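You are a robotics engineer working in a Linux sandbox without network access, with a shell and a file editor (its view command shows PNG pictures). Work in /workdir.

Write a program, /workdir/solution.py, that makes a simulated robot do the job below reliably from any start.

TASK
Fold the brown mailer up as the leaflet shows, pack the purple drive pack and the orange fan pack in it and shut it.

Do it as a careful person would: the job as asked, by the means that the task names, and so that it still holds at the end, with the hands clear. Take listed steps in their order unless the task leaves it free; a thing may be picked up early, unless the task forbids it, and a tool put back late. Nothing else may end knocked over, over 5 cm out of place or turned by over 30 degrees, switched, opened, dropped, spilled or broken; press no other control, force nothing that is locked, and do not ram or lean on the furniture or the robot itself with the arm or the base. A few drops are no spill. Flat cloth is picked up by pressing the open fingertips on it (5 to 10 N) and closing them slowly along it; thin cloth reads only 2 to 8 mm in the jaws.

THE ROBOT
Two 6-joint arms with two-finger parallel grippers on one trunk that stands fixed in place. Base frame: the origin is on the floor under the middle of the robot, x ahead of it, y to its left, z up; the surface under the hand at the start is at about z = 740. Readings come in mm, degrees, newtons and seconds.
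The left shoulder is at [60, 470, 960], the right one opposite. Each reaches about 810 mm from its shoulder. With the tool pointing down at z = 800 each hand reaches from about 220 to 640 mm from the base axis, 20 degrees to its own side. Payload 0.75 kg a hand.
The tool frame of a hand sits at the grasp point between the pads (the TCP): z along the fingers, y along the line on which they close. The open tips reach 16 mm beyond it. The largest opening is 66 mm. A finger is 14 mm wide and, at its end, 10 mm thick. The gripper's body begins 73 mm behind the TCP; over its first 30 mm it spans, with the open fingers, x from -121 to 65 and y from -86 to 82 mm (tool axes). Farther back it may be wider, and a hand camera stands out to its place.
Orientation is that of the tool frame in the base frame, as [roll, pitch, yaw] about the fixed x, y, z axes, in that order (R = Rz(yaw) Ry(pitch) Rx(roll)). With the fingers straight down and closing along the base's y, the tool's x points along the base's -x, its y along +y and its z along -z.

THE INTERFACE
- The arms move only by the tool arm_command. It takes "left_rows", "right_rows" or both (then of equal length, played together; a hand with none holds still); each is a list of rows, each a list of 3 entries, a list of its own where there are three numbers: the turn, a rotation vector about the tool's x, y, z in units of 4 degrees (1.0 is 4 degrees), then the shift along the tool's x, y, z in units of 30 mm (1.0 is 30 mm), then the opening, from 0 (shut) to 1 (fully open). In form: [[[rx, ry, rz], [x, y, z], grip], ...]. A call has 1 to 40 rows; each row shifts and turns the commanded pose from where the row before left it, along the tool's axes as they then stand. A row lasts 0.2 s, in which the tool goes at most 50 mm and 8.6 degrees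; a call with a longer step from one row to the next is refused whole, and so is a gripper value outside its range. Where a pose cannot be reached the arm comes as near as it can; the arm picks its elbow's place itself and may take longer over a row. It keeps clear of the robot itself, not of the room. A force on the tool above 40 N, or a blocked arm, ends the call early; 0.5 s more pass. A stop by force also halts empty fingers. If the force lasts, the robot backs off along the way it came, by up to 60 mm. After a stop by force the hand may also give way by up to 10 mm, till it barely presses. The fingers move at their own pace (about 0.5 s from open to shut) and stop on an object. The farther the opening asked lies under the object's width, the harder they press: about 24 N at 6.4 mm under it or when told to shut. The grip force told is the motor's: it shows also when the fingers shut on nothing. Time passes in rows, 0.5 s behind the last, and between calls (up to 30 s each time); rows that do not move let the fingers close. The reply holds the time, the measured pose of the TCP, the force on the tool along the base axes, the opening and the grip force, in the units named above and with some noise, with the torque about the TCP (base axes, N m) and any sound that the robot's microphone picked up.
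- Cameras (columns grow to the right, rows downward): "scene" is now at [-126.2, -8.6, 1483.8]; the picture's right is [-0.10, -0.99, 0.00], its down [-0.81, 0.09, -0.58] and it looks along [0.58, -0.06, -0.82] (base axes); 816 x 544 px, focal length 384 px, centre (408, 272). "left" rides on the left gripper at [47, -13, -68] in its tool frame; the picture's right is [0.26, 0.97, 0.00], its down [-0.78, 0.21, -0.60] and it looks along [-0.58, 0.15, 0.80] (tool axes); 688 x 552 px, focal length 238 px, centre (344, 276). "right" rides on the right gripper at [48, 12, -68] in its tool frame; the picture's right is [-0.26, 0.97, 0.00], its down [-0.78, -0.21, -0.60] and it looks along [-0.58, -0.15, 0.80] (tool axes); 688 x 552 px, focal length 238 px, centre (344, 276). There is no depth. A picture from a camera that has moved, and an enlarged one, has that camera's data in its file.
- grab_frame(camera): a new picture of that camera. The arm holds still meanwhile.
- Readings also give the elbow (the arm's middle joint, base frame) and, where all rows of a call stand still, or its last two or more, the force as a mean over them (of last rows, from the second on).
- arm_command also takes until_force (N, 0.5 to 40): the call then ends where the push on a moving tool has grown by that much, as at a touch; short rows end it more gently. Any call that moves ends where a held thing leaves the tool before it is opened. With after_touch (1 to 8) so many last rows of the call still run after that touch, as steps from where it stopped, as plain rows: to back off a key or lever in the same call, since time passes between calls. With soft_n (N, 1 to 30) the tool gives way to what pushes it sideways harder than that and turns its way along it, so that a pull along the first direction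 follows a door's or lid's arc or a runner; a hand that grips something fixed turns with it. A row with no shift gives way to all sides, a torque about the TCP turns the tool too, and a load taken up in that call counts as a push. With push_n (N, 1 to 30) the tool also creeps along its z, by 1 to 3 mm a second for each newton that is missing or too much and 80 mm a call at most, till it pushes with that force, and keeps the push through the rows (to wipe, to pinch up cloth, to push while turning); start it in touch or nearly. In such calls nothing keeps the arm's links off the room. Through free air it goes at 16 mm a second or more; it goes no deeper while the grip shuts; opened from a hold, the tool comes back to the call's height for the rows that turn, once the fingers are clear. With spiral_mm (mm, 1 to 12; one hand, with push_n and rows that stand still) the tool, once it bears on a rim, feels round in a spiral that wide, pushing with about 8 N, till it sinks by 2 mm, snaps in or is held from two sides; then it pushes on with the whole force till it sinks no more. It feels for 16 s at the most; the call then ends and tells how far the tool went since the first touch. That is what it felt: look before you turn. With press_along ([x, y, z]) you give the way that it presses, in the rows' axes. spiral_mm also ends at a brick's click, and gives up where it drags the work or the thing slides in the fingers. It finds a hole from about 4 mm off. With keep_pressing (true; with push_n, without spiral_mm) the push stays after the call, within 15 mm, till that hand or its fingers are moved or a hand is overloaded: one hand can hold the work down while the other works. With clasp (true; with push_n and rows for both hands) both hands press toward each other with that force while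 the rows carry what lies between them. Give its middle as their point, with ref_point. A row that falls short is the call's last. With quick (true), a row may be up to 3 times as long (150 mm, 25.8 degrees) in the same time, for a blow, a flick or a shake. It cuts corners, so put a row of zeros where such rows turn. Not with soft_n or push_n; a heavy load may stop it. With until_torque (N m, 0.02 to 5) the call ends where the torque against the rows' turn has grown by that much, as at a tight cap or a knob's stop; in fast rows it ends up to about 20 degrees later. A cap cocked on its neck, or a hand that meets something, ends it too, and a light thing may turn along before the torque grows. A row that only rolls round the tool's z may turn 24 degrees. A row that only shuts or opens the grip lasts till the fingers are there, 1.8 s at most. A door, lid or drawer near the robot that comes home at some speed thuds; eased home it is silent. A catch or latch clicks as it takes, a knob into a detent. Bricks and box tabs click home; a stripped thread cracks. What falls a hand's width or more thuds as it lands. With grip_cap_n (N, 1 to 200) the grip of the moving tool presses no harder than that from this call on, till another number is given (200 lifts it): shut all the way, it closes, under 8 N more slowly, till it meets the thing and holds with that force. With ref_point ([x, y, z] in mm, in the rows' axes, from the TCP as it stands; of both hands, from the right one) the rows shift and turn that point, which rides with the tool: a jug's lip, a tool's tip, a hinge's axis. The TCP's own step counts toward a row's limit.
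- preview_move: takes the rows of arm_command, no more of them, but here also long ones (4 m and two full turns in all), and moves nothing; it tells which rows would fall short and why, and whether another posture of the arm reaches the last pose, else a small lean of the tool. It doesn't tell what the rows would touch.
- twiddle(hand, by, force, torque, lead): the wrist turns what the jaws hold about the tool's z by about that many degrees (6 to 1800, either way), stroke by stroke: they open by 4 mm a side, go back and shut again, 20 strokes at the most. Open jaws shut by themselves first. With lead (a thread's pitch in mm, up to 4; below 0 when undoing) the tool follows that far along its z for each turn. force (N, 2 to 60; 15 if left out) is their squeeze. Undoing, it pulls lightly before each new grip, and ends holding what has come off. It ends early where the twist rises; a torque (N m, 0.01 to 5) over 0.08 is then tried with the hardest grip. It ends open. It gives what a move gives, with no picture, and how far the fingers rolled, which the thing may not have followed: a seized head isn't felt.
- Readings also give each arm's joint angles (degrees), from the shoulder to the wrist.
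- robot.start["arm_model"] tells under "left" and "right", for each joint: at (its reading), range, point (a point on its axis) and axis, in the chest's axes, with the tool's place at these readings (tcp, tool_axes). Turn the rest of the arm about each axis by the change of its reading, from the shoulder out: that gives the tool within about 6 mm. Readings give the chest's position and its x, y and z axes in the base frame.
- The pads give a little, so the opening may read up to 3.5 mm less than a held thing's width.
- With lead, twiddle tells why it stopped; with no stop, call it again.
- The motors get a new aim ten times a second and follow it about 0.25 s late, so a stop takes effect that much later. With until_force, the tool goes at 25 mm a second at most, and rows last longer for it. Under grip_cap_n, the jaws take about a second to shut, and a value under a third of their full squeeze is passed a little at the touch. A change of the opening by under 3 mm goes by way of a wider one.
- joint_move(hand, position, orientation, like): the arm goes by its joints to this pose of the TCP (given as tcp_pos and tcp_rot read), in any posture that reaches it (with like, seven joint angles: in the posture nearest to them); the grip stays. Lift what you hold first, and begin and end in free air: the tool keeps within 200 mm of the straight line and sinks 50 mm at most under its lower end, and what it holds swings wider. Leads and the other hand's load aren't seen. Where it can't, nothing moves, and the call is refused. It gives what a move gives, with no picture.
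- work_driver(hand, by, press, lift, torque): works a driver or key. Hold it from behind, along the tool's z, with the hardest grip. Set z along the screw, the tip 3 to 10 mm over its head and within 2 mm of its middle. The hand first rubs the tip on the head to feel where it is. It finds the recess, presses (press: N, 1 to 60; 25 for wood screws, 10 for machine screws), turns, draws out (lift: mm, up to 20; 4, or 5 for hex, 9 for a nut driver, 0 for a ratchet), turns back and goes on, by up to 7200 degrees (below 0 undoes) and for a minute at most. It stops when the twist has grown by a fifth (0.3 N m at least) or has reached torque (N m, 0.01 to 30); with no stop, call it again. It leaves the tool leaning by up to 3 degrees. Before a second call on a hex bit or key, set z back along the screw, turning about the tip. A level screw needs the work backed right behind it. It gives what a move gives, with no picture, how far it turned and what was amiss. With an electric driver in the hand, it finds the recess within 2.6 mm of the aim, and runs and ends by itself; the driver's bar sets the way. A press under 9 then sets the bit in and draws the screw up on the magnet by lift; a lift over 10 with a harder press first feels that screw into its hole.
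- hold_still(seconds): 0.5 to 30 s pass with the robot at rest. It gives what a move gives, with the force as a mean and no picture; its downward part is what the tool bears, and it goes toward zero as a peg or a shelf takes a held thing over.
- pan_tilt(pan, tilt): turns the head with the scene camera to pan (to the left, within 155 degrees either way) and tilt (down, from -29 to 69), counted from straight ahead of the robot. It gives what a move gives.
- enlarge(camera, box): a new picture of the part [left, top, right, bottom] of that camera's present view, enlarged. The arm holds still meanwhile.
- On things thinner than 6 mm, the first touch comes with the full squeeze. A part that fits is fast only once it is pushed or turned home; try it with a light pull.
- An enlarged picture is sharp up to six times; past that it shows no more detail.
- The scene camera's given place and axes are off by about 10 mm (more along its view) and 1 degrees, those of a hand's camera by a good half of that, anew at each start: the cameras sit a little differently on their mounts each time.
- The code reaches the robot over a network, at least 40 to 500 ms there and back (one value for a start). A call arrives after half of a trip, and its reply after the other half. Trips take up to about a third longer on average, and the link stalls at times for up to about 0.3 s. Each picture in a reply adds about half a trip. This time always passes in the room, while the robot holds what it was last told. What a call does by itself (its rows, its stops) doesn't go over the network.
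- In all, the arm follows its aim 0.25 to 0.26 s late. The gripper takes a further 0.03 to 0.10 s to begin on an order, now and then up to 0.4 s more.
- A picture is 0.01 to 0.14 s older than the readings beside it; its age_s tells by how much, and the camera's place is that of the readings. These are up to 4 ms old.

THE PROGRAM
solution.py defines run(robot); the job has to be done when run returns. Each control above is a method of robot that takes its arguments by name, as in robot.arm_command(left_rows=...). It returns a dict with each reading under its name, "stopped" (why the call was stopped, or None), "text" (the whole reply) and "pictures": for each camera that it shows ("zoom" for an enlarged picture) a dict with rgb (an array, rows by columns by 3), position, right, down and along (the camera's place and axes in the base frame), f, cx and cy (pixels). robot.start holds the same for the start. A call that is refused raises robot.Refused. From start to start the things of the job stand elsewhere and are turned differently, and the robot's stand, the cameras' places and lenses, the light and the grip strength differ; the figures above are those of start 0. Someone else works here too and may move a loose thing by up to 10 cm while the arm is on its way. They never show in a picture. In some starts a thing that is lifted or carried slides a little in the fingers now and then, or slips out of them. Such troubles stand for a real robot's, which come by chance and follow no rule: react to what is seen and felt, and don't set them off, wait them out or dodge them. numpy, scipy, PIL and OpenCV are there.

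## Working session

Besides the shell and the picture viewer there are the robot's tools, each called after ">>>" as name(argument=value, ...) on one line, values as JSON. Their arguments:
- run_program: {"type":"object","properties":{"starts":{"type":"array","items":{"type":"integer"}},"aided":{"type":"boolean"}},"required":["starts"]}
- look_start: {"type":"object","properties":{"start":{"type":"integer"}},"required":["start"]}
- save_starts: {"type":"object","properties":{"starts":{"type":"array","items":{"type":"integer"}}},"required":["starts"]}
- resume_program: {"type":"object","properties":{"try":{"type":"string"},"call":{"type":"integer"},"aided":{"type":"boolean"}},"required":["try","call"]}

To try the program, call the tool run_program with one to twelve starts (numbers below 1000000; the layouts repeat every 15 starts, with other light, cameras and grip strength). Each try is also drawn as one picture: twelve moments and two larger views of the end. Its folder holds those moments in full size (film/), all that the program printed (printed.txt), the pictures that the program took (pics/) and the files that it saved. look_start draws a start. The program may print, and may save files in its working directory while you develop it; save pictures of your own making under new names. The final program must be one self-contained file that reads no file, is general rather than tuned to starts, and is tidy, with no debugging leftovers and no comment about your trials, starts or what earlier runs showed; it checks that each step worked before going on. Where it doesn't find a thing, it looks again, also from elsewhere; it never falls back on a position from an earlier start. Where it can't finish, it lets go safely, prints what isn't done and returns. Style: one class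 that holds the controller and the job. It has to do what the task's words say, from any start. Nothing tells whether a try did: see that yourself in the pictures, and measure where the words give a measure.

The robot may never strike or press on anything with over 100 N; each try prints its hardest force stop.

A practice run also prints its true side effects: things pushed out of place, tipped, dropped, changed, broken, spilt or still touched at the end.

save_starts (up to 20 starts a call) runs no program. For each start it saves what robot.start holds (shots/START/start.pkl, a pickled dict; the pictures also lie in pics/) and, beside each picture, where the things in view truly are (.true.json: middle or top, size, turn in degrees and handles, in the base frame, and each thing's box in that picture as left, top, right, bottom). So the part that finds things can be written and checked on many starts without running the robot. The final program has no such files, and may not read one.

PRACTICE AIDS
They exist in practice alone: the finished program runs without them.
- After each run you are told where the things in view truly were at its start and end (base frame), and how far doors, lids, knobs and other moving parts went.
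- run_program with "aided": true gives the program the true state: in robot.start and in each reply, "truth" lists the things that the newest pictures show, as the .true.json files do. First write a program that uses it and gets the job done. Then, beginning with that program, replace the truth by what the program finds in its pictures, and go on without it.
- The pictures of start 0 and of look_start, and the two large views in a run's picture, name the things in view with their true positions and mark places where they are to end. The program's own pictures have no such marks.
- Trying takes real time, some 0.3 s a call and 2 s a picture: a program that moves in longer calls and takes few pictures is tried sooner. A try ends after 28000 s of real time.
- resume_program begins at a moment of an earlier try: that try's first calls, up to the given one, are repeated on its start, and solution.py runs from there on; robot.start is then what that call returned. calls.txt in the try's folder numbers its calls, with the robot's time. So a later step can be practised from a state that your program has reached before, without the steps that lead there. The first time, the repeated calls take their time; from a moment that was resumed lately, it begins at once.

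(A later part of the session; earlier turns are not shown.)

View /tmp/m.png

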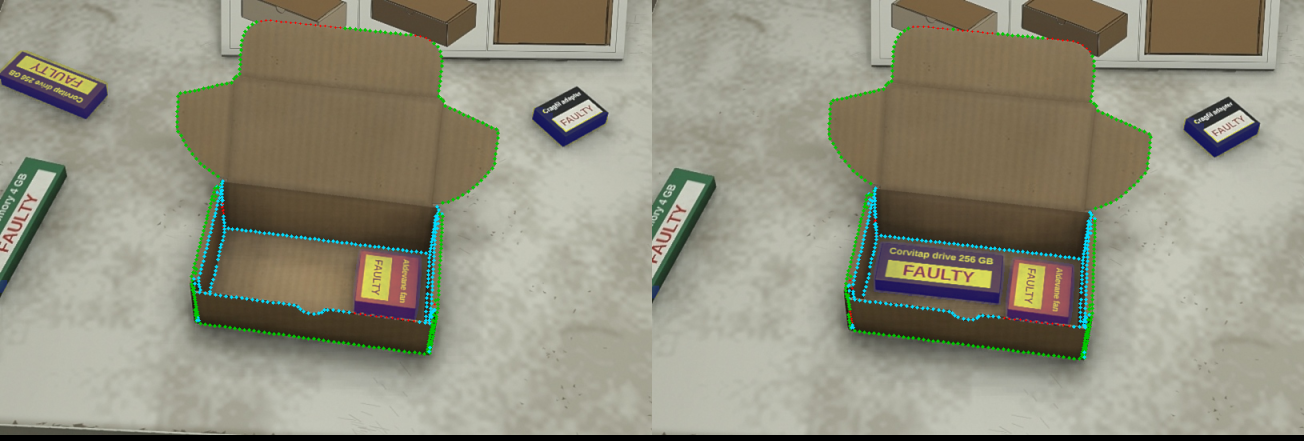

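```bash
cd /workdir && ls -la src dev && wc -l src/*
```

```text
dev:
total 120
drwxr-xr-x 2 agent agent  4096 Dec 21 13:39 .
drwxr-xr-x 8 agent agent  4096 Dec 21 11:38 ..
-rw-r--r-- 1 agent agent  2103 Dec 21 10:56 collect.py
-rw-r--r-- 1 agent agent  3282 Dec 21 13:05 dry.py
-rw-r--r-- 1 agent agent  2016 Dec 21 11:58 geo.py
-rw-r--r-- 1 agent agent  5520 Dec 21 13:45 harness.py
-rw-r--r-- 1 agent agent  1071 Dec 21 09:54 id.py
-rw-r--r-- 1 agent agent  1569 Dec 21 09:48 kin.py
-rw-r--r-- 1 agent agent   268 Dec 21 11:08 last.sh
-rw-r--r-- 1 agent agent  1523 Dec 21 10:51 lay.py
-rw-r--r-- 1 agent agent   252 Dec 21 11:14 layouts.txt
-rw-r--r-- 1 agent agent  4902 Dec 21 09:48 lib0.py
-rw-r--r-- 1 agent agent 10384 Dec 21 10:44 lib1.py
-rw-r--r-- 1 agent agent   258 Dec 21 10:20 mk.sh
-rw-r--r-- 1 agent agent   472 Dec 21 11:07 mk2.sh
-rw-r--r-- 1 agent agent   552 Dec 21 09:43 mont.py
-rw-r--r-- 1 agent agent  1333 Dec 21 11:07 off.py
-rw-r--r-- 1 agent agent   210 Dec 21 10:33 rect.py
-rw-r--r-- 1 agent agent   407 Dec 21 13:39 refit.py
-rw-r--r-- 1 agent agent   994 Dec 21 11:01 t1.py
-rw-r--r-- 1 agent agent  1076 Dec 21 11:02 t2.py
-rw-r--r-- 1 agent agent  1383 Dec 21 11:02 t3.py
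-rw-r--r-- 1 agent agent  1202 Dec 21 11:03 t4.py
-rw-r--r-- 1 agent agent   587 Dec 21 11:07 t5.py
-rw-r--r-- 1 agent agent   706 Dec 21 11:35 t6.py
-rw-r--r-- 1 agent agent  1125 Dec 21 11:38 t7.py

src:
total 80
drwxr-xr-x 2 agent agent  4096 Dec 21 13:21 .
drwxr-xr-x 8 agent agent  4096 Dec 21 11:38 ..
-rw-r--r-- 1 agent agent  4497 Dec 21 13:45 a_head.py
-rw-r--r-- 1 agent agent  1959 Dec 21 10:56 b_kin.py
-rw-r--r-- 1 agent agent  3792 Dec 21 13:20 c_model.py
-rw-r--r-- 1 agent agent 11564 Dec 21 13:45 d_vision.py
-rw-r--r-- 1 agent agent  6823 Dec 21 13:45 e_find.py
-rw-r--r-- 1 agent agent 11398 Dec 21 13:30 f_move.py
-rw-r--r-- 1 agent agent  1189 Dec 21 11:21 g_job.py
-rw-r--r-- 1 agent agent  8542 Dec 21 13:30 h_fold.py
-rw-r--r-- 1 agent agent  2065 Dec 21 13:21 h_pack.py
-rw-r--r-- 1 agent agent  2630 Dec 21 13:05 i_shut.py
  109 src/a_head.py
   37 src/b_kin.py
   74 src/c_model.py
  201 src/d_vision.py
  123 src/e_find.py
  207 src/f_move.py
   23 src/g_job.py
  143 src/h_fold.py
   38 src/h_pack.py
   50 src/i_shut.py
 1005 total
```

```bash
cd /workdir && cat src/a_head.py src/b_kin.py src/c_model.py
```

```text
"""Fold a roll-end mailer from its flat blank, pack two packs in it and shut it.

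Places are in the mailer's frame unless said otherwise: the origin lies on the table under the middle of its
floor, u points to the lid, v to the left and z up. A hand's place is that of its fingertips. Units: mm, degrees, N.
"""
import cv2
import numpy as np
from scipy.optimize import least_squares
from scipy.spatial.transform import Rotation

HANDS = ('left', 'right')
SIDE = {'left': 1, 'right': -1}
OTHER = {'left': 'right', 'right': 'left'}
TABLE = 740.0
TIP = 16.0
JAWS = 66.0
U, V, Z = np.eye(3)
PACKS = {'orange': (50.0, 50.0, 17.0), 'purple': (105.0, 38.0, 16.0)}

# Joints from the shoulder out: limits, and how far the motors' aim must lead for weight, friction and each N m.
# The second rows count for each metre that the wrist stands out from the shoulder.
LOW = np.array([-174, -103, 3, -174, -104, -174.0])
HIGH = np.array([174, 69, 177, 174, 125, 174.0])
SAG = np.array([[0, 0, -0.38, 0, 0, 0], [0, -2.9, 0, 0, 0, 0]])
FRICTION = np.array([[0.18, 0.47, 0.45, 0.2, 0.28, 0.22], [0, 1.3, 0, 0, 0, 0]])
GIVE = np.array([0.2, 0.28, 0.23, 1.1, 0.5, 1.1])

# Where each unknown lies in the estimator's state.
POSE, FOLDS, HEAD = slice(0, 3), slice(3, 19), slice(19, 25)
OFFSET = {'left': slice(25, 31), 'right': slice(31, 37)}
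PLAY = {'left': slice(37, 43), 'right': slice(43, 49)}
MOUNT = {'left': slice(49, 55), 'right': slice(55, 61)}


def vec(*values):
    return np.array(values, float)


def sin(a):
    return np.sin(np.radians(a))


def cos(a):
    return np.cos(np.radians(a))


def turn(axis, angle=None):
    """Rotation about an axis, or by a rotation vector."""
    return Rotation.from_rotvec(np.multiply(axis, 1.0 if angle is None else angle), degrees=True).as_matrix()


def rotvec(rotation):
    return Rotation.from_matrix(rotation).as_rotvec(degrees=True)


def down(azimuth, tilt, roll=0):
    """Fingers down, their tips swung toward the azimuth; at roll 0 they close level, with the camera below."""
    return turn(Z, azimuth) @ turn(V, 180 - tilt) @ turn(Z, roll)


def across(hand, lean, tilt):
    """Fingers down and closing along v, with the hand leaning out to its side and tilted toward the robot."""
    return turn(U, -SIDE[hand] * lean) @ down(0, tilt, 180)


def blank():
    """The panels as they lie flat: parent, the way that each points, and its outline from hinge end to hinge end."""
    def both(half):
        return half + [(u, -v) for u, v in half[::-1]]

    panels = {
        'floor': (None, U, both([(-48.5, 95.7), (48.5, 95.7)])),
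        'front': ('floor', -U, both([(-48.5, 93.5), (-104.3, 93.5), (-104.3, 11), (-96.5, 7.8), (-93.3, 0.1)])),
        'back': ('floor', U, both([(48.5, 93.5), (104.4, 93.5)])),
        'lid': ('back', U, both([(104.4, 87.5), (199.1, 87.5)])),
        'tuck': ('lid', U, both([(199.1, 83), (229, 83), (237.3, 81.4), (244.2, 76.8), (248.7, 69.8), (250.3, 61.5)]))}
    ear = [(50.3, 93.5), (50.3, 133.8), (54, 137.3), (86, 137.3), (101, 112.2), (102.8, 93.5)]
    for hand, s in SIDE.items():
        for name, parent, outline in (
                ('front ear', 'front', [(-u, v) for u, v in ear]),
                ('back ear', 'back', ear),
                ('outer', 'floor', [(-49.1, 95.7), (-49.1, 151.7), (49.1, 151.7), (49.1, 95.7)]),
                ('top', hand + ' outer', [(-46.2, 151.7), (-46, 156.4), (46, 156.4), (46.2, 151.7)]),
                ('inner', hand + ' top', [(-46, 156.4), (-43.1, 210.4), (-10, 210.4), (-8.5, 212.3), (8.5, 212.3),
                                          (10, 210.4), (43.1, 210.4), (46, 156.4)]),
                ('wing', 'lid', [(106, 87.5), (109, 98.5), (116, 110), (127, 121.3), (146, 134.4), (177.5, 134.4),
                                 (194, 87.5)])):
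            panels[f'{hand} {name}'] = (parent, s * V, [(u, s * v) for u, v in outline])
    return panels


class Failed(Exception):
    """A step that did not work."""


class MailerJob:
    """Sees, moves and does the job."""

    def __init__(self, robot):
        self.robot = robot
        self.reading = dict(robot.start)
        self.random = np.random.default_rng(0)
        self.sent, self.aim, self.load, self.grip = {}, {}, {}, {}
        self.held, self.trim = dict.fromkeys(HANDS), dict.fromkeys(HANDS, 0.0)
        self.build_model()
        self.start_estimate()
        self.take_readings()
        for hand in HANDS:
            self.grip[hand] = min(self.reading[hand + '_gripper_width'], JAWS)

    # ---------------------------------------------------------------- arm geometry

    @staticmethod
    def forward(hand, q):
        """TCP, tool axes, and a point and an axis of each joint, in the base frame."""
        s = SIDE[hand]
        p, R, points, axes = vec(60, 470 * s, 960), np.eye(3), [], []
        for axis, angle, link in ((-s * Z, q[0], (0, 0, 0)), (V, q[1], (59.55, 0, 300)), (V, q[2] - 90, (300, 0, 0)),
                                  (-s * U, q[3], (0, 0, 0)), (V, q[4], (0, 0, 0)), (-s * U, q[5], (199.8, 0, 0))):
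            points.append(p)
            axes.append(R @ axis)
            R = R @ turn(axis, angle)
            p = p + R @ link
        return p, np.c_[-R[:, 2], R[:, 1], R[:, 0]], np.array(points), np.array(axes)

    @staticmethod
    def inverse(hand, p, R):
        """Joint angles for a pose of the TCP, or None beyond the reach."""
        s = SIDE[hand]
        w = p - 199.8 * R[:, 2] - (60, 470 * s, 960)
        d, upper, fore = np.linalg.norm(w), np.hypot(59.55, 300), 300
        if d >= upper + fore:
            return None
        waist, rise, a, b = np.degrees([np.arctan2(w[1], w[0]), np.arcsin(w[2] / d),
                                        np.arccos((upper ** 2 + d * d - fore ** 2) / (2 * upper * d)),
                                        np.arccos((fore ** 2 + d * d - upper ** 2) / (2 * fore * d))])
        shoulder = 90 - rise - a - np.degrees(np.arctan2(59.55, 300))
        wrist = (turn(Z, waist) @ turn(V, b - rise)).T @ np.c_[R[:, 2], R[:, 1], -R[:, 0]]
        e = Rotation.from_matrix(wrist).as_euler('XYX', degrees=True)
        return vec(-s * waist, shoulder, b - rise + 90 - shoulder, -s * e[0], e[1], -s * e[2])

    def read_pose(self, hand):
        return vec(*self.reading[hand + '_tcp_pos']), Rotation.from_euler('xyz', self.reading[hand + '_tcp_rot'], degrees=True).as_matrix()

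    def joints(self, hand):
        return self.inverse(hand, *self.read_pose(hand))

    # ---------------------------------------------------------------- the mailer's model

    def build_model(self):
        """Hinges, convex outlines, and points along all edges and creases."""
        self.panels = blank()
        self.names = list(self.panels)
        self.hinges, self.hulls, rows = [], [], []
        self.carries = np.eye(len(self.names), dtype=bool)
        outlines = [np.float32(panel[2]) for panel in self.panels.values()]
        for k, (parent, way, _) in enumerate(self.panels.values()):
            line = outlines[k]
            self.hinges.append((vec(*line[0], 1), np.cross(way, Z)))
            if parent:
                self.carries[:, k] |= self.carries[:, self.names.index(parent)]
            hull = cv2.convexHull(line)[:, 0].astype(float)
            along = np.roll(hull, -1, 0) - hull
            normals = np.c_[along[:, 1], -along[:, 0]] / np.linalg.norm(along, axis=1)[:, None]
            self.hulls.append((normals, (normals * hull).sum(1)))
            sense = np.sign(cv2.contourArea(line, oriented=True))
            for i, (a, b) in enumerate(zip(line, np.roll(line, -1, 0))):
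                length = np.linalg.norm(b - a)
                tangent = sense * (b - a) / length
                n = int(length / 4)
                for point in a + np.outer((np.arange(n) + 0.5) / max(n, 1), b - a):
                    crease = i == len(line) - 1
                    shared = any(cv2.pointPolygonTest(o, point.tolist(), True) > -0.3
                                 for j, o in enumerate(outlines) if j != k)
                    if parent and (crease or not shared):
                        rows.append((k, crease, *point, 1, *tangent, 0))
        rows = np.array(rows, float)
        self.owner, self.crease = rows[:, 0].astype(int), rows[:, 1] > 0
        self.flat, self.tangents = rows[:, 2:5], rows[:, 5:8]
        grid = np.mgrid[-105:255:10, -215:216:10, 1:2].reshape(3, -1).T
        owner, index = np.nonzero([(grid[:, :2] @ normals.T <= limits).all(1) for normals, limits in self.hulls])
        self.skin = np.r_[self.owner[::2], owner], np.r_[self.flat[::2], grid[index]]

    def index(self, name):
        return 2 + self.names.index(name)

    def angle(self, name):
        return self.x[self.index(name)]

    def placed(self, x):
        """Rotation and shift that take each panel from the flat blank to the base frame."""
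        Rs, ts = [turn(Z, x[2])], [vec(x[0], x[1], TABLE)]
        for k in range(1, len(self.names)):
            j = self.names.index(self.panels[self.names[k]][0])
            point, axis = self.hinges[k]
            R = turn(axis, x[2 + k])
            Rs.append(Rs[j] @ R)
            ts.append(ts[j] + Rs[j] @ (point - R @ point))
        return np.array(Rs), np.array(ts)

    def hits(self, Rs, ts, eye, points):
        """For each ray from the eye and each panel: how far beyond the ray's point it is met, or inf."""
        result = np.full((len(points), len(Rs)), np.inf)
        reach = np.linalg.norm(points - eye, axis=1)
        for k, (normals, limits) in enumerate(self.hulls):
            origin, rays = Rs[k].T @ (eye - ts[k]), (points - eye) @ Rs[k]
            share = (1 - origin[2]) / (rays[:, 2] + 1e-12)
            inside = ((origin[:2] + share[:, None] * rays[:, :2]) @ normals.T <= limits + 0.7).all(1) & (share > 0)
            result[inside, k] = ((share - 1) * reach)[inside]
        return result

    def panel(self, name, folds):
        """A panel's rotation and shift in the mailer's frame, with some folds at given angles."""
        x = self.x.copy()
        x[POSE] = 0
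        for fold, angle in folds.items():
            x[self.index(fold)] = angle
        Rs, ts = self.placed(x)
        k = self.names.index(name)
        return Rs[k], ts[k] - TABLE * Z
```

```bash
cd /workdir && cat src/d_vision.py src/e_find.py
```

```text
    # ---------------------------------------------------------------- seeing

    def start_estimate(self):
        """The mailer's pose and folds, and the errors of cameras and joints, are estimated together."""
        self.x, spread = np.zeros(61), np.zeros(61)
        spread[HEAD] = 8, 8, 14, 1, 1, 1
        self.mounts, self.white = {}, {}
        for hand in HANDS:
            spread[OFFSET[hand]] = 1, 1, 1, 2, 2, 2
            spread[MOUNT[hand]] = 4, 4, 7, 0.6, 0.6, 0.6
            p, R = self.read_pose(hand)
            eye, axes = self.given_camera(self.reading['pictures'][hand])
            self.mounts[hand] = R.T @ (eye - p), R.T @ axes
        self.P = np.diag(spread ** 2)

    def doubt(self, where, spread, value=None):
        """Widen the estimate of some unknowns; with a value, start them afresh."""
        i = np.atleast_1d(np.arange(len(self.x))[where])
        if value is not None:
            self.x[i] = value
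            self.P[i, :] = self.P[:, i] = 0
        self.P[i, i] += np.square(spread)

    @staticmethod
    def given_camera(picture):
        axes = np.c_[picture['right'], picture['down'], picture['along']]
        return vec(*picture['position']), Rotation.from_matrix(axes).as_matrix()

    def camera(self, view, x):
        """The camera's true place and axes, and the twist by which each unknown moves it."""
        spin, shift = np.zeros((len(x), 3)), np.zeros((len(x), 3))
        name = view['camera']
        if name == 'scene':
            own, (eye, axes) = HEAD, self.given_camera(view)
        else:
            own = MOUNT[name]
            p, R, points, joints = self.forward(name, view['joints'] + x[OFFSET[name]] + x[PLAY[name]])
            eye, axes = p + R @ self.mounts[name][0], R @ self.mounts[name][1]
            spin[OFFSET[name]] = spin[PLAY[name]] = np.radians(joints)
            shift[OFFSET[name]] = shift[PLAY[name]] = np.cross(points, np.radians(joints))
        eye = eye + axes @ x[own][:3]
        spin[own][3:] = np.radians(axes.T)
        shift[own] = np.r_[axes.T, np.cross(eye, np.radians(axes.T))]
        return eye, axes @ turn(x[own][3:]), spin, shift

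    @staticmethod
    def project(view, eye, axes, points):
        local = (points - eye) @ axes
        depth = np.maximum(local[..., 2], 1)
        return view['f'] * local[..., :2] / depth[..., None] + (view['cx'] - 0.5, view['cy'] - 0.5), depth

    @staticmethod
    def sample(image, pixels):
        return cv2.remap(image, np.float32(pixels), None, cv2.INTER_LINEAR, borderMode=cv2.BORDER_CONSTANT)

    def prepare(self, picture, camera):
        """Adds the packs' outlines, and layers of brownness, log brightness and freedom from the robot and the packs."""
        view = dict(picture, camera=camera, joints=self.joints(camera) if camera in HANDS else None, blobs={})
        rgb = cv2.GaussianBlur(np.float32(picture['rgb']), (0, 0), 0.8) + 8
        light, hues = np.log(rgb.mean(2)), -np.diff(np.log(rgb), axis=2)
        hues -= self.white.setdefault(camera, np.median(hues[light > np.percentile(light, 80)], 0))
        red, yellow = hues[..., 0], hues[..., 1]
        brown = red + yellow
        hidden = np.uint8((light < np.percentile(light, 95) - 1.15) & (cv2.blur(brown, (5, 5)) < 0.25))
        hidden = cv2.morphologyEx(hidden, cv2.MORPH_OPEN, np.ones((7, 7)))
        for name, mask in (('purple', (yellow < -0.17) & (red > 0.04)), ('orange', (red > 0.32) & (yellow > 0.22))):
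            mask = cv2.morphologyEx(np.uint8(mask), cv2.MORPH_OPEN, np.ones((2, 2)), anchor=(0, 0))
            mask = np.roll(mask, (1, 1), (0, 1))
            count, parts = cv2.connectedComponents(cv2.dilate(mask, np.ones((7, 7))))
            sizes = np.bincount((parts * mask).ravel(), minlength=count)[1:]
            view['blobs'][name] = [cv2.convexHull(cv2.findNonZero(np.uint8(parts == k + 1) * mask))[:, 0]
                                   for k in np.argsort(-sizes)[:4] if sizes[k] > 40]
            for hull in view['blobs'][name][:1]:
                cv2.fillConvexPoly(hidden, hull, 1)
        view['layers'] = np.dstack([brown, light, 1 - np.float32(cv2.dilate(hidden, np.ones((5, 5))))])
        view['hues'] = hues
        return view

    def edges(self, view, x):
        """The model's edge points that the camera should see, and how they move in the picture with the unknowns."""
        Rs, ts = self.placed(x)
        eye, axes, spin, shift = self.camera(view, x)
        R = Rs[self.owner]
        points = np.einsum('nij,nj->ni', R, self.flat) + ts[self.owner]
        rays = (points - eye) / np.linalg.norm(points - eye, axis=1)[:, None]
        facing = (R[:, :, 2] * rays).sum(1)
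        points = points - R[:, :, 2] * np.clip(facing / 0.15, -1, 1)[:, None]
        tangents = np.einsum('nij,nj->ni', R, self.tangents)
        across = np.cross(tangents, rays)
        slant = np.linalg.norm(across, axis=1)
        across *= (np.sign((across * np.cross(tangents, R[:, :, 2])).sum(1)) / (slant + 1e-9))[:, None]
        pixels, depth = self.project(view, eye, axes, points)
        height, width = view['rgb'].shape[:2]
        keep = (depth > 25) & (slant > 0.3) & (np.abs(pixels - (width / 2, height / 2)) < (width / 2 - 4, height / 2 - 4)).all(1)
        keep &= ~self.crease | (np.abs(x[2 + self.owner]) > 30)
        keep = np.flatnonzero(keep)
        keep = keep[self.hits(Rs, ts, eye, points[keep]).min(1) > -4]
        points, pixels, depth, across, owner = points[keep], pixels[keep], depth[keep], across[keep], self.owner[keep]
        behind = self.hits(Rs, ts, eye, points + 3 * across).min(1)
        along = self.project(view, eye, axes, points + tangents[keep])[0] - pixels
        along /= np.linalg.norm(along, axis=1)[:, None]
        normals = along[:, ::-1] * (1, -1)
        normals *= np.sign((normals * (self.project(view, eye, axes, points + across)[0] - pixels)).sum(1))[:, None]
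        centred = (pixels - (view['cx'] - 0.5, view['cy'] - 0.5)) / view['f']
        slope = np.c_[normals, -(normals * centred).sum(1)] @ axes.T * (view['f'] / depth)[:, None]
        spin, shift = -spin, -shift
        shift[:2] = U, V
        pivots = np.array([ts[0]] + [Rs[k] @ self.hinges[k][0] + ts[k] for k in range(1, len(Rs))])
        spin[2:19] = np.radians([Z] + [Rs[k] @ self.hinges[k][1] for k in range(1, len(Rs))])
        shift[2:19] = np.cross(pivots, spin[2:19])
        jacobian = slope @ shift.T + np.cross(points, slope) @ spin.T
        jacobian[:, 2:19] *= self.carries[:, owner].T
        slit = (np.abs(behind) < 5) & (np.abs(x[2 + owner]) < 10) & ~self.crease[keep]
        return dict(pixels=pixels, normals=normals, along=along, jacobian=jacobian, owner=owner, keep=keep,
                    outline=np.isinf(behind), scale=view['f'] / depth, weight=slant[keep] * ~slit)

    def strengths(self, view, edges, reach):
        """How much the picture looks like each edge, pixel by pixel across it, and where it can be seen."""
        steps = np.arange(-reach - 4, reach + 5)
        lines = edges['pixels'][:, None] + steps[:, None] * edges['normals'][:, None]
        profile = np.mean([self.sample(view['layers'], lines + k * edges['along'][:, None]) for k in (-2, 0, 2)], 0)

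        def at(*offsets):
            return np.mean([profile[:, 4 + k:4 + k + 2 * reach + 1] for k in offsets], 0)

        inner, outer = at(-3, -2, -1), at(1, 2, 3)
        step = inner - outer
        free = at(-4, -2, 0, 2, 4)[..., 2] > 0.98
        outline = np.clip(step[..., 0] / 0.26, 0, 1.3) * (step[..., 0] < 0.65)
        line = np.minimum(at(-4, -3)[..., 1], at(3, 4)[..., 1]) - at(-1, 0, 1)[..., 1]
        inside = np.tanh(np.maximum(np.abs(step[..., 1]), 1.5 * line) / 0.2) * 0.9
        return np.where(edges['outline'][:, None], outline, inside) * free, free

    def support(self, view, x, slack=1.5):
        """For each panel, how much of its edge the picture bears out, and how much of it is in view."""
        edges = self.edges(view, x)
        if len(edges['owner']) < 2:
            return np.zeros((2, len(self.names)))
        strength, free = self.strengths(view, edges, 8)
        near = np.exp(-0.5 * (np.arange(-8, 9) / (1 + slack * edges['scale'][:, None])) ** 2)
        seen = edges['weight'] * free[:, 8] * np.where(edges['outline'], 1, 0.6)
        found = np.minimum(strength * near, 1).max(1)
        return np.array([np.bincount(edges['owner'], w, len(self.names)) for w in (found * seen, seen)])

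    def fit(self, view, commit=True):
        """Updates the estimate from one picture; returns the share of the edges in view that were found."""
        x, P = self.x.copy(), self.P
        edges = self.edges(view, x)
        if len(edges['owner']) < 15:
            return 0.0
        x += self.search(view, edges)
        for slack in (3.0, 2.0, 1.4, 1.0, 1.0):
            edges = self.edges(view, x)
            if len(edges['owner']) < 15:
                return 0.0
            strength, free = self.strengths(view, edges, 12)
            width = 0.8 + slack * edges['scale']
            steps = np.arange(-12, 13)
            vote = strength ** 4 * np.exp(-0.5 * (steps / width[:, None]) ** 2)
            vote *= np.abs(steps - steps[vote.argmax(1)][:, None]) <= 2
            sure = vote.max(1) / (vote.max(1) + 0.08) * edges['weight']
            peak = strength ** 4 * (vote > 0)
            miss = (peak * steps).sum(1) / (peak.sum(1) + 1e-9)
            weight = sure / (1 + np.where(edges['outline'], 1.0, 2.5) * edges['scale']) ** 2
            H = edges['jacobian']
            gain = np.linalg.solve(np.eye(len(x)) + P @ (H.T * weight) @ H, P)
            x = self.x + gain @ (H.T * weight) @ (miss + H @ (x - self.x))
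        found, seen = self.support(view, x).sum(1)
        self.debug = edges, miss, sure, free
        share = found / (seen + 4)
        if commit and share > 0.4:
            self.x, self.P = x, (gain + gain.T) / 2
        return share

    def search(self, view, edges):
        """A coarse step of the unknowns that lays the edges on the picture's, by sampling the likely ones."""
        values, vectors = np.linalg.eigh(self.P)
        root = vectors * np.sqrt(np.maximum(values, 0))
        modes, sizes, back = np.linalg.svd(edges['jacobian'] @ root, full_matrices=False)
        n = max(1, min(10, int((sizes > 0.7 * np.sqrt(len(modes))).sum())))
        moves = modes[:, :n] * sizes[:n]
        reach = int(np.clip(3 * np.linalg.norm(moves, axis=1).max(), 8, 90))
        strength, free = self.strengths(view, edges, reach)
        strength = np.float32(np.where(free, np.minimum(strength, 1), 0.25))
        weight = edges['weight'] * np.where(edges['outline'], 1, 0.5)
        mean, spread, rows = np.zeros(n), 1.3 * np.eye(n), np.arange(len(moves))
        for blur in np.geomspace(max(reach / 10, 2), 1.5, 7):
            size = 2 * int(blur) + 1
            soft = cv2.GaussianBlur(cv2.dilate(strength, np.ones((1, size))), (2 * size + 1, 1), blur / 2)
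            tries = np.vstack([mean, mean + self.random.standard_normal((700, n)) @ spread])
            cells = np.clip(np.rint(tries @ moves.T).astype(int) + reach, 0, 2 * reach)
            order = np.argsort(1.5 * (tries ** 2).sum(1) - soft[rows, cells] @ weight)
            best = tries[order[:30]]
            mean = best[:10].mean(0)
            spread = 1.2 * np.linalg.cholesky(np.cov(best.T).reshape(n, n) + 1e-4 * np.eye(n)).T
        return root @ back[:n].T @ mean

    def expect(self, folds, spread=8):
        for name, angle in folds.items():
            self.doubt(self.index(name), spread, angle)

    def picture(self, camera, middle=None, radius=None):
        """A new picture; of the part round a point (base frame) if one is given."""
        if middle is None:
            return self.prepare(self.call('grab_frame', camera=camera)['pictures'][camera], camera)
        whole = self.whole_scene if camera == 'scene' else self.picture(camera)
        height, width = whole['rgb'].shape[:2]
        pixel, depth = self.project(whole, *self.camera(whole, self.x)[:2], middle)
        half = min(whole['f'] * radius / depth, height / 2) * vec(width / height, 1)
        pixel = np.clip(pixel, half, (width, height) - half)
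        box = [int(round(k)) for k in (*(pixel - half), *(pixel + half))]
        return self.prepare(self.call('enlarge', camera=camera, box=box)['pictures']['zoom'], camera)

    def view_of_mailer(self, camera):
        if camera in HANDS:
            self.doubt(PLAY[camera], (0.15, 0.2, 0.2, 0.3, 0.3, 0.4), 0)
            return self.picture(camera)
        origin, axes = self.frame()
        return self.picture(camera, origin + axes @ vec(60, 0, 20), 190)

    def look(self, camera):
        """Brings the estimate up to date with one picture; tells how well the model fitted."""
        return self.fit(self.view_of_mailer(camera))

    def top_view(self, view, image, xs, ys, height):
        points = np.dstack([*np.meshgrid(xs, ys), np.full((len(ys), len(xs)), TABLE + height)])
        return self.sample(image, self.project(view, *self.camera(view, self.x)[:2], points)[0])

    def match_blank(self, view):
        """Lays the flat outline on the picture in all poses; returns the best one and its score."""
        xs, ys = np.arange(-100, 950, 3.0), np.arange(-690, 690, 3.0)
        layers = self.top_view(view, view['layers'], xs, ys, 1)
        free = layers[..., 2] > 0.9
        bench = free & (np.abs(xs - 450) < 200) & (np.abs(ys) < 330)[:, None]
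        levels = np.percentile(layers[..., 0][bench], (20, 90)) if bench.any() else (0, 1)
        brown = np.float32(np.clip((layers[..., 0] - np.mean(levels)) / 0.12, -1, 1) * free)
        best = -1, None
        for yaw in range(-180, 180, 3):
            shape = np.zeros((191, 191), np.float32)
            for _, _, outline in self.panels.values():
                cv2.fillPoly(shape, [np.int32(np.rint(np.array(outline) @ turn(Z, yaw)[:2, :2].T / 3 + 95))], 1)
            shape = 2 * shape - cv2.dilate(shape, np.ones((17, 17)))
            _, score, _, (i, j) = cv2.minMaxLoc(cv2.matchTemplate(brown, shape / np.abs(shape).sum(), cv2.TM_CCORR))
            if score > best[0]:
                best = score, (xs[i + 95], ys[j + 95], yaw)
        return best

    def find_blank(self):
        for head in (None, (0, 50), (20, 50), (-20, 50)):
            if head:
                self.call('pan_tilt', pan=head[0], tilt=head[1])
            self.whole_scene = self.picture('scene')
            score, pose = self.match_blank(self.whole_scene)
            if score > 0.45:
                self.doubt(POSE, (20, 20, 4), pose)
                if self.fit(self.whole_scene) > 0.5 and self.look('scene') > 0.5:
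                    return
        raise Failed('the flat mailer was not found')

    def fit_fingertips(self, view):
        """Fixes a hand camera on its mount by the upper corners of the open fingertips."""
        hand = view['camera']
        own = MOUNT[hand]

        def corners(error):
            eye, axes = self.mounts[hand]
            half = self.reading[hand + '_gripper_width'] / 2
            return self.project(view, eye + axes @ error[:3], axes @ turn(error[3:]),
                                np.array([(8.7, -half, TIP), (8.7, half, TIP)]))[0]

        light = view['layers'][..., 1]
        dark = cv2.morphologyEx(np.uint8(light < np.percentile(light, 95) - 1.0), cv2.MORPH_OPEN, np.ones((2, 2)))
        parts = cv2.connectedComponents(dark)[1]
        expected, seen = corners(self.x[own]), []
        for pixel, inward in zip(expected, (1, -1)):
            rows, columns = np.nonzero(np.isin(parts, [k for k in np.unique(parts[-1]) if k]))
            points = np.c_[columns, rows]
            points = points[(np.abs(points - pixel) < (65, 55)).all(1)]
            if len(points) < 50:
                return False
            lead = points @ (0.6 * inward, -1)
            seen.append(points[lead > lead.max() - 1].mean(0) + (0.3 * inward - 0.5, -0.8))
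        H = np.zeros((4, len(self.x)))
        H[:, own] = np.transpose([(corners(self.x[own] + step) - expected).ravel() for step in np.eye(6)])
        miss, spread = (seen - expected).ravel(), H @ self.P @ H.T + np.eye(4)
        if miss @ np.linalg.solve(spread, miss) > 30:
            return False
        gain = self.P @ H.T @ np.linalg.inv(spread)
        self.x, self.P = self.x + gain @ miss, self.P - gain @ H @ self.P
        return True

    def fit_outline(self, view, hull, size, placing, guesses):
        """Lays a pack on a coloured patch, which may be partly hidden; returns the misfit (mm) and the unknowns.

        placing turns the unknowns into the pack's middle and axes in the base frame.
        """
        eye, axes = self.camera(view, self.x)[:2]
        corners = (np.mgrid[0:2, 0:2, 0:2].reshape(3, -1).T - 0.5) * size
        ways = np.array([cos(np.arange(0, 360, 7.5)), sin(np.arange(0, 360, 7.5))])
        extent = (hull @ ways).max(0) + 0.5

        def misses(unknowns):
            middle, R = placing(unknowns)
            pixels, depth = self.project(view, eye, axes, middle + corners @ R.T)
            miss = (extent - (pixels @ ways).max(0)) * depth.mean() / view['f']
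            return np.where(miss > 0, miss, -1.5 * np.log1p(np.abs(miss) / 1.5))

        best = min((least_squares(misses, guess, max_nfev=25) for guess in guesses), key=lambda result: result.cost)
        return np.sqrt(np.mean(best.fun ** 2)), best.x

    def spot(self, view, name):
        """Where a pack lies, as x, y and yaw in the base frame, if this picture shows it."""
        size, (eye, axes) = PACKS[name], self.camera(view, self.x)[:2]
        found = [(2.2, None)]
        for hull in view['blobs'][name]:
            rays = np.c_[(hull - (view['cx'] - 0.5, view['cy'] - 0.5)) / view['f'], np.ones(len(hull))] @ axes.T
            if rays[:, 2].max() < -0.1:
                middle, sides, yaw = cv2.minAreaRect(np.float32(eye + rays * (TABLE + 12 - eye[2]) / rays[:, 2:])[:, :2].copy())
                if 0.4 < sides[0] * sides[1] / (size[0] * size[1]) < 2.5:
                    found.append(self.fit_outline(view, hull, size, lambda k: (vec(*k[:2], TABLE + 1 + size[2] / 2), turn(Z, k[2])),
                                                  [(*middle, yaw + k) for k in (0, 45, 90)]))
        self.misfit = [k[0] for k in found]
        return min(found, key=lambda option: option[0])[1]
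```

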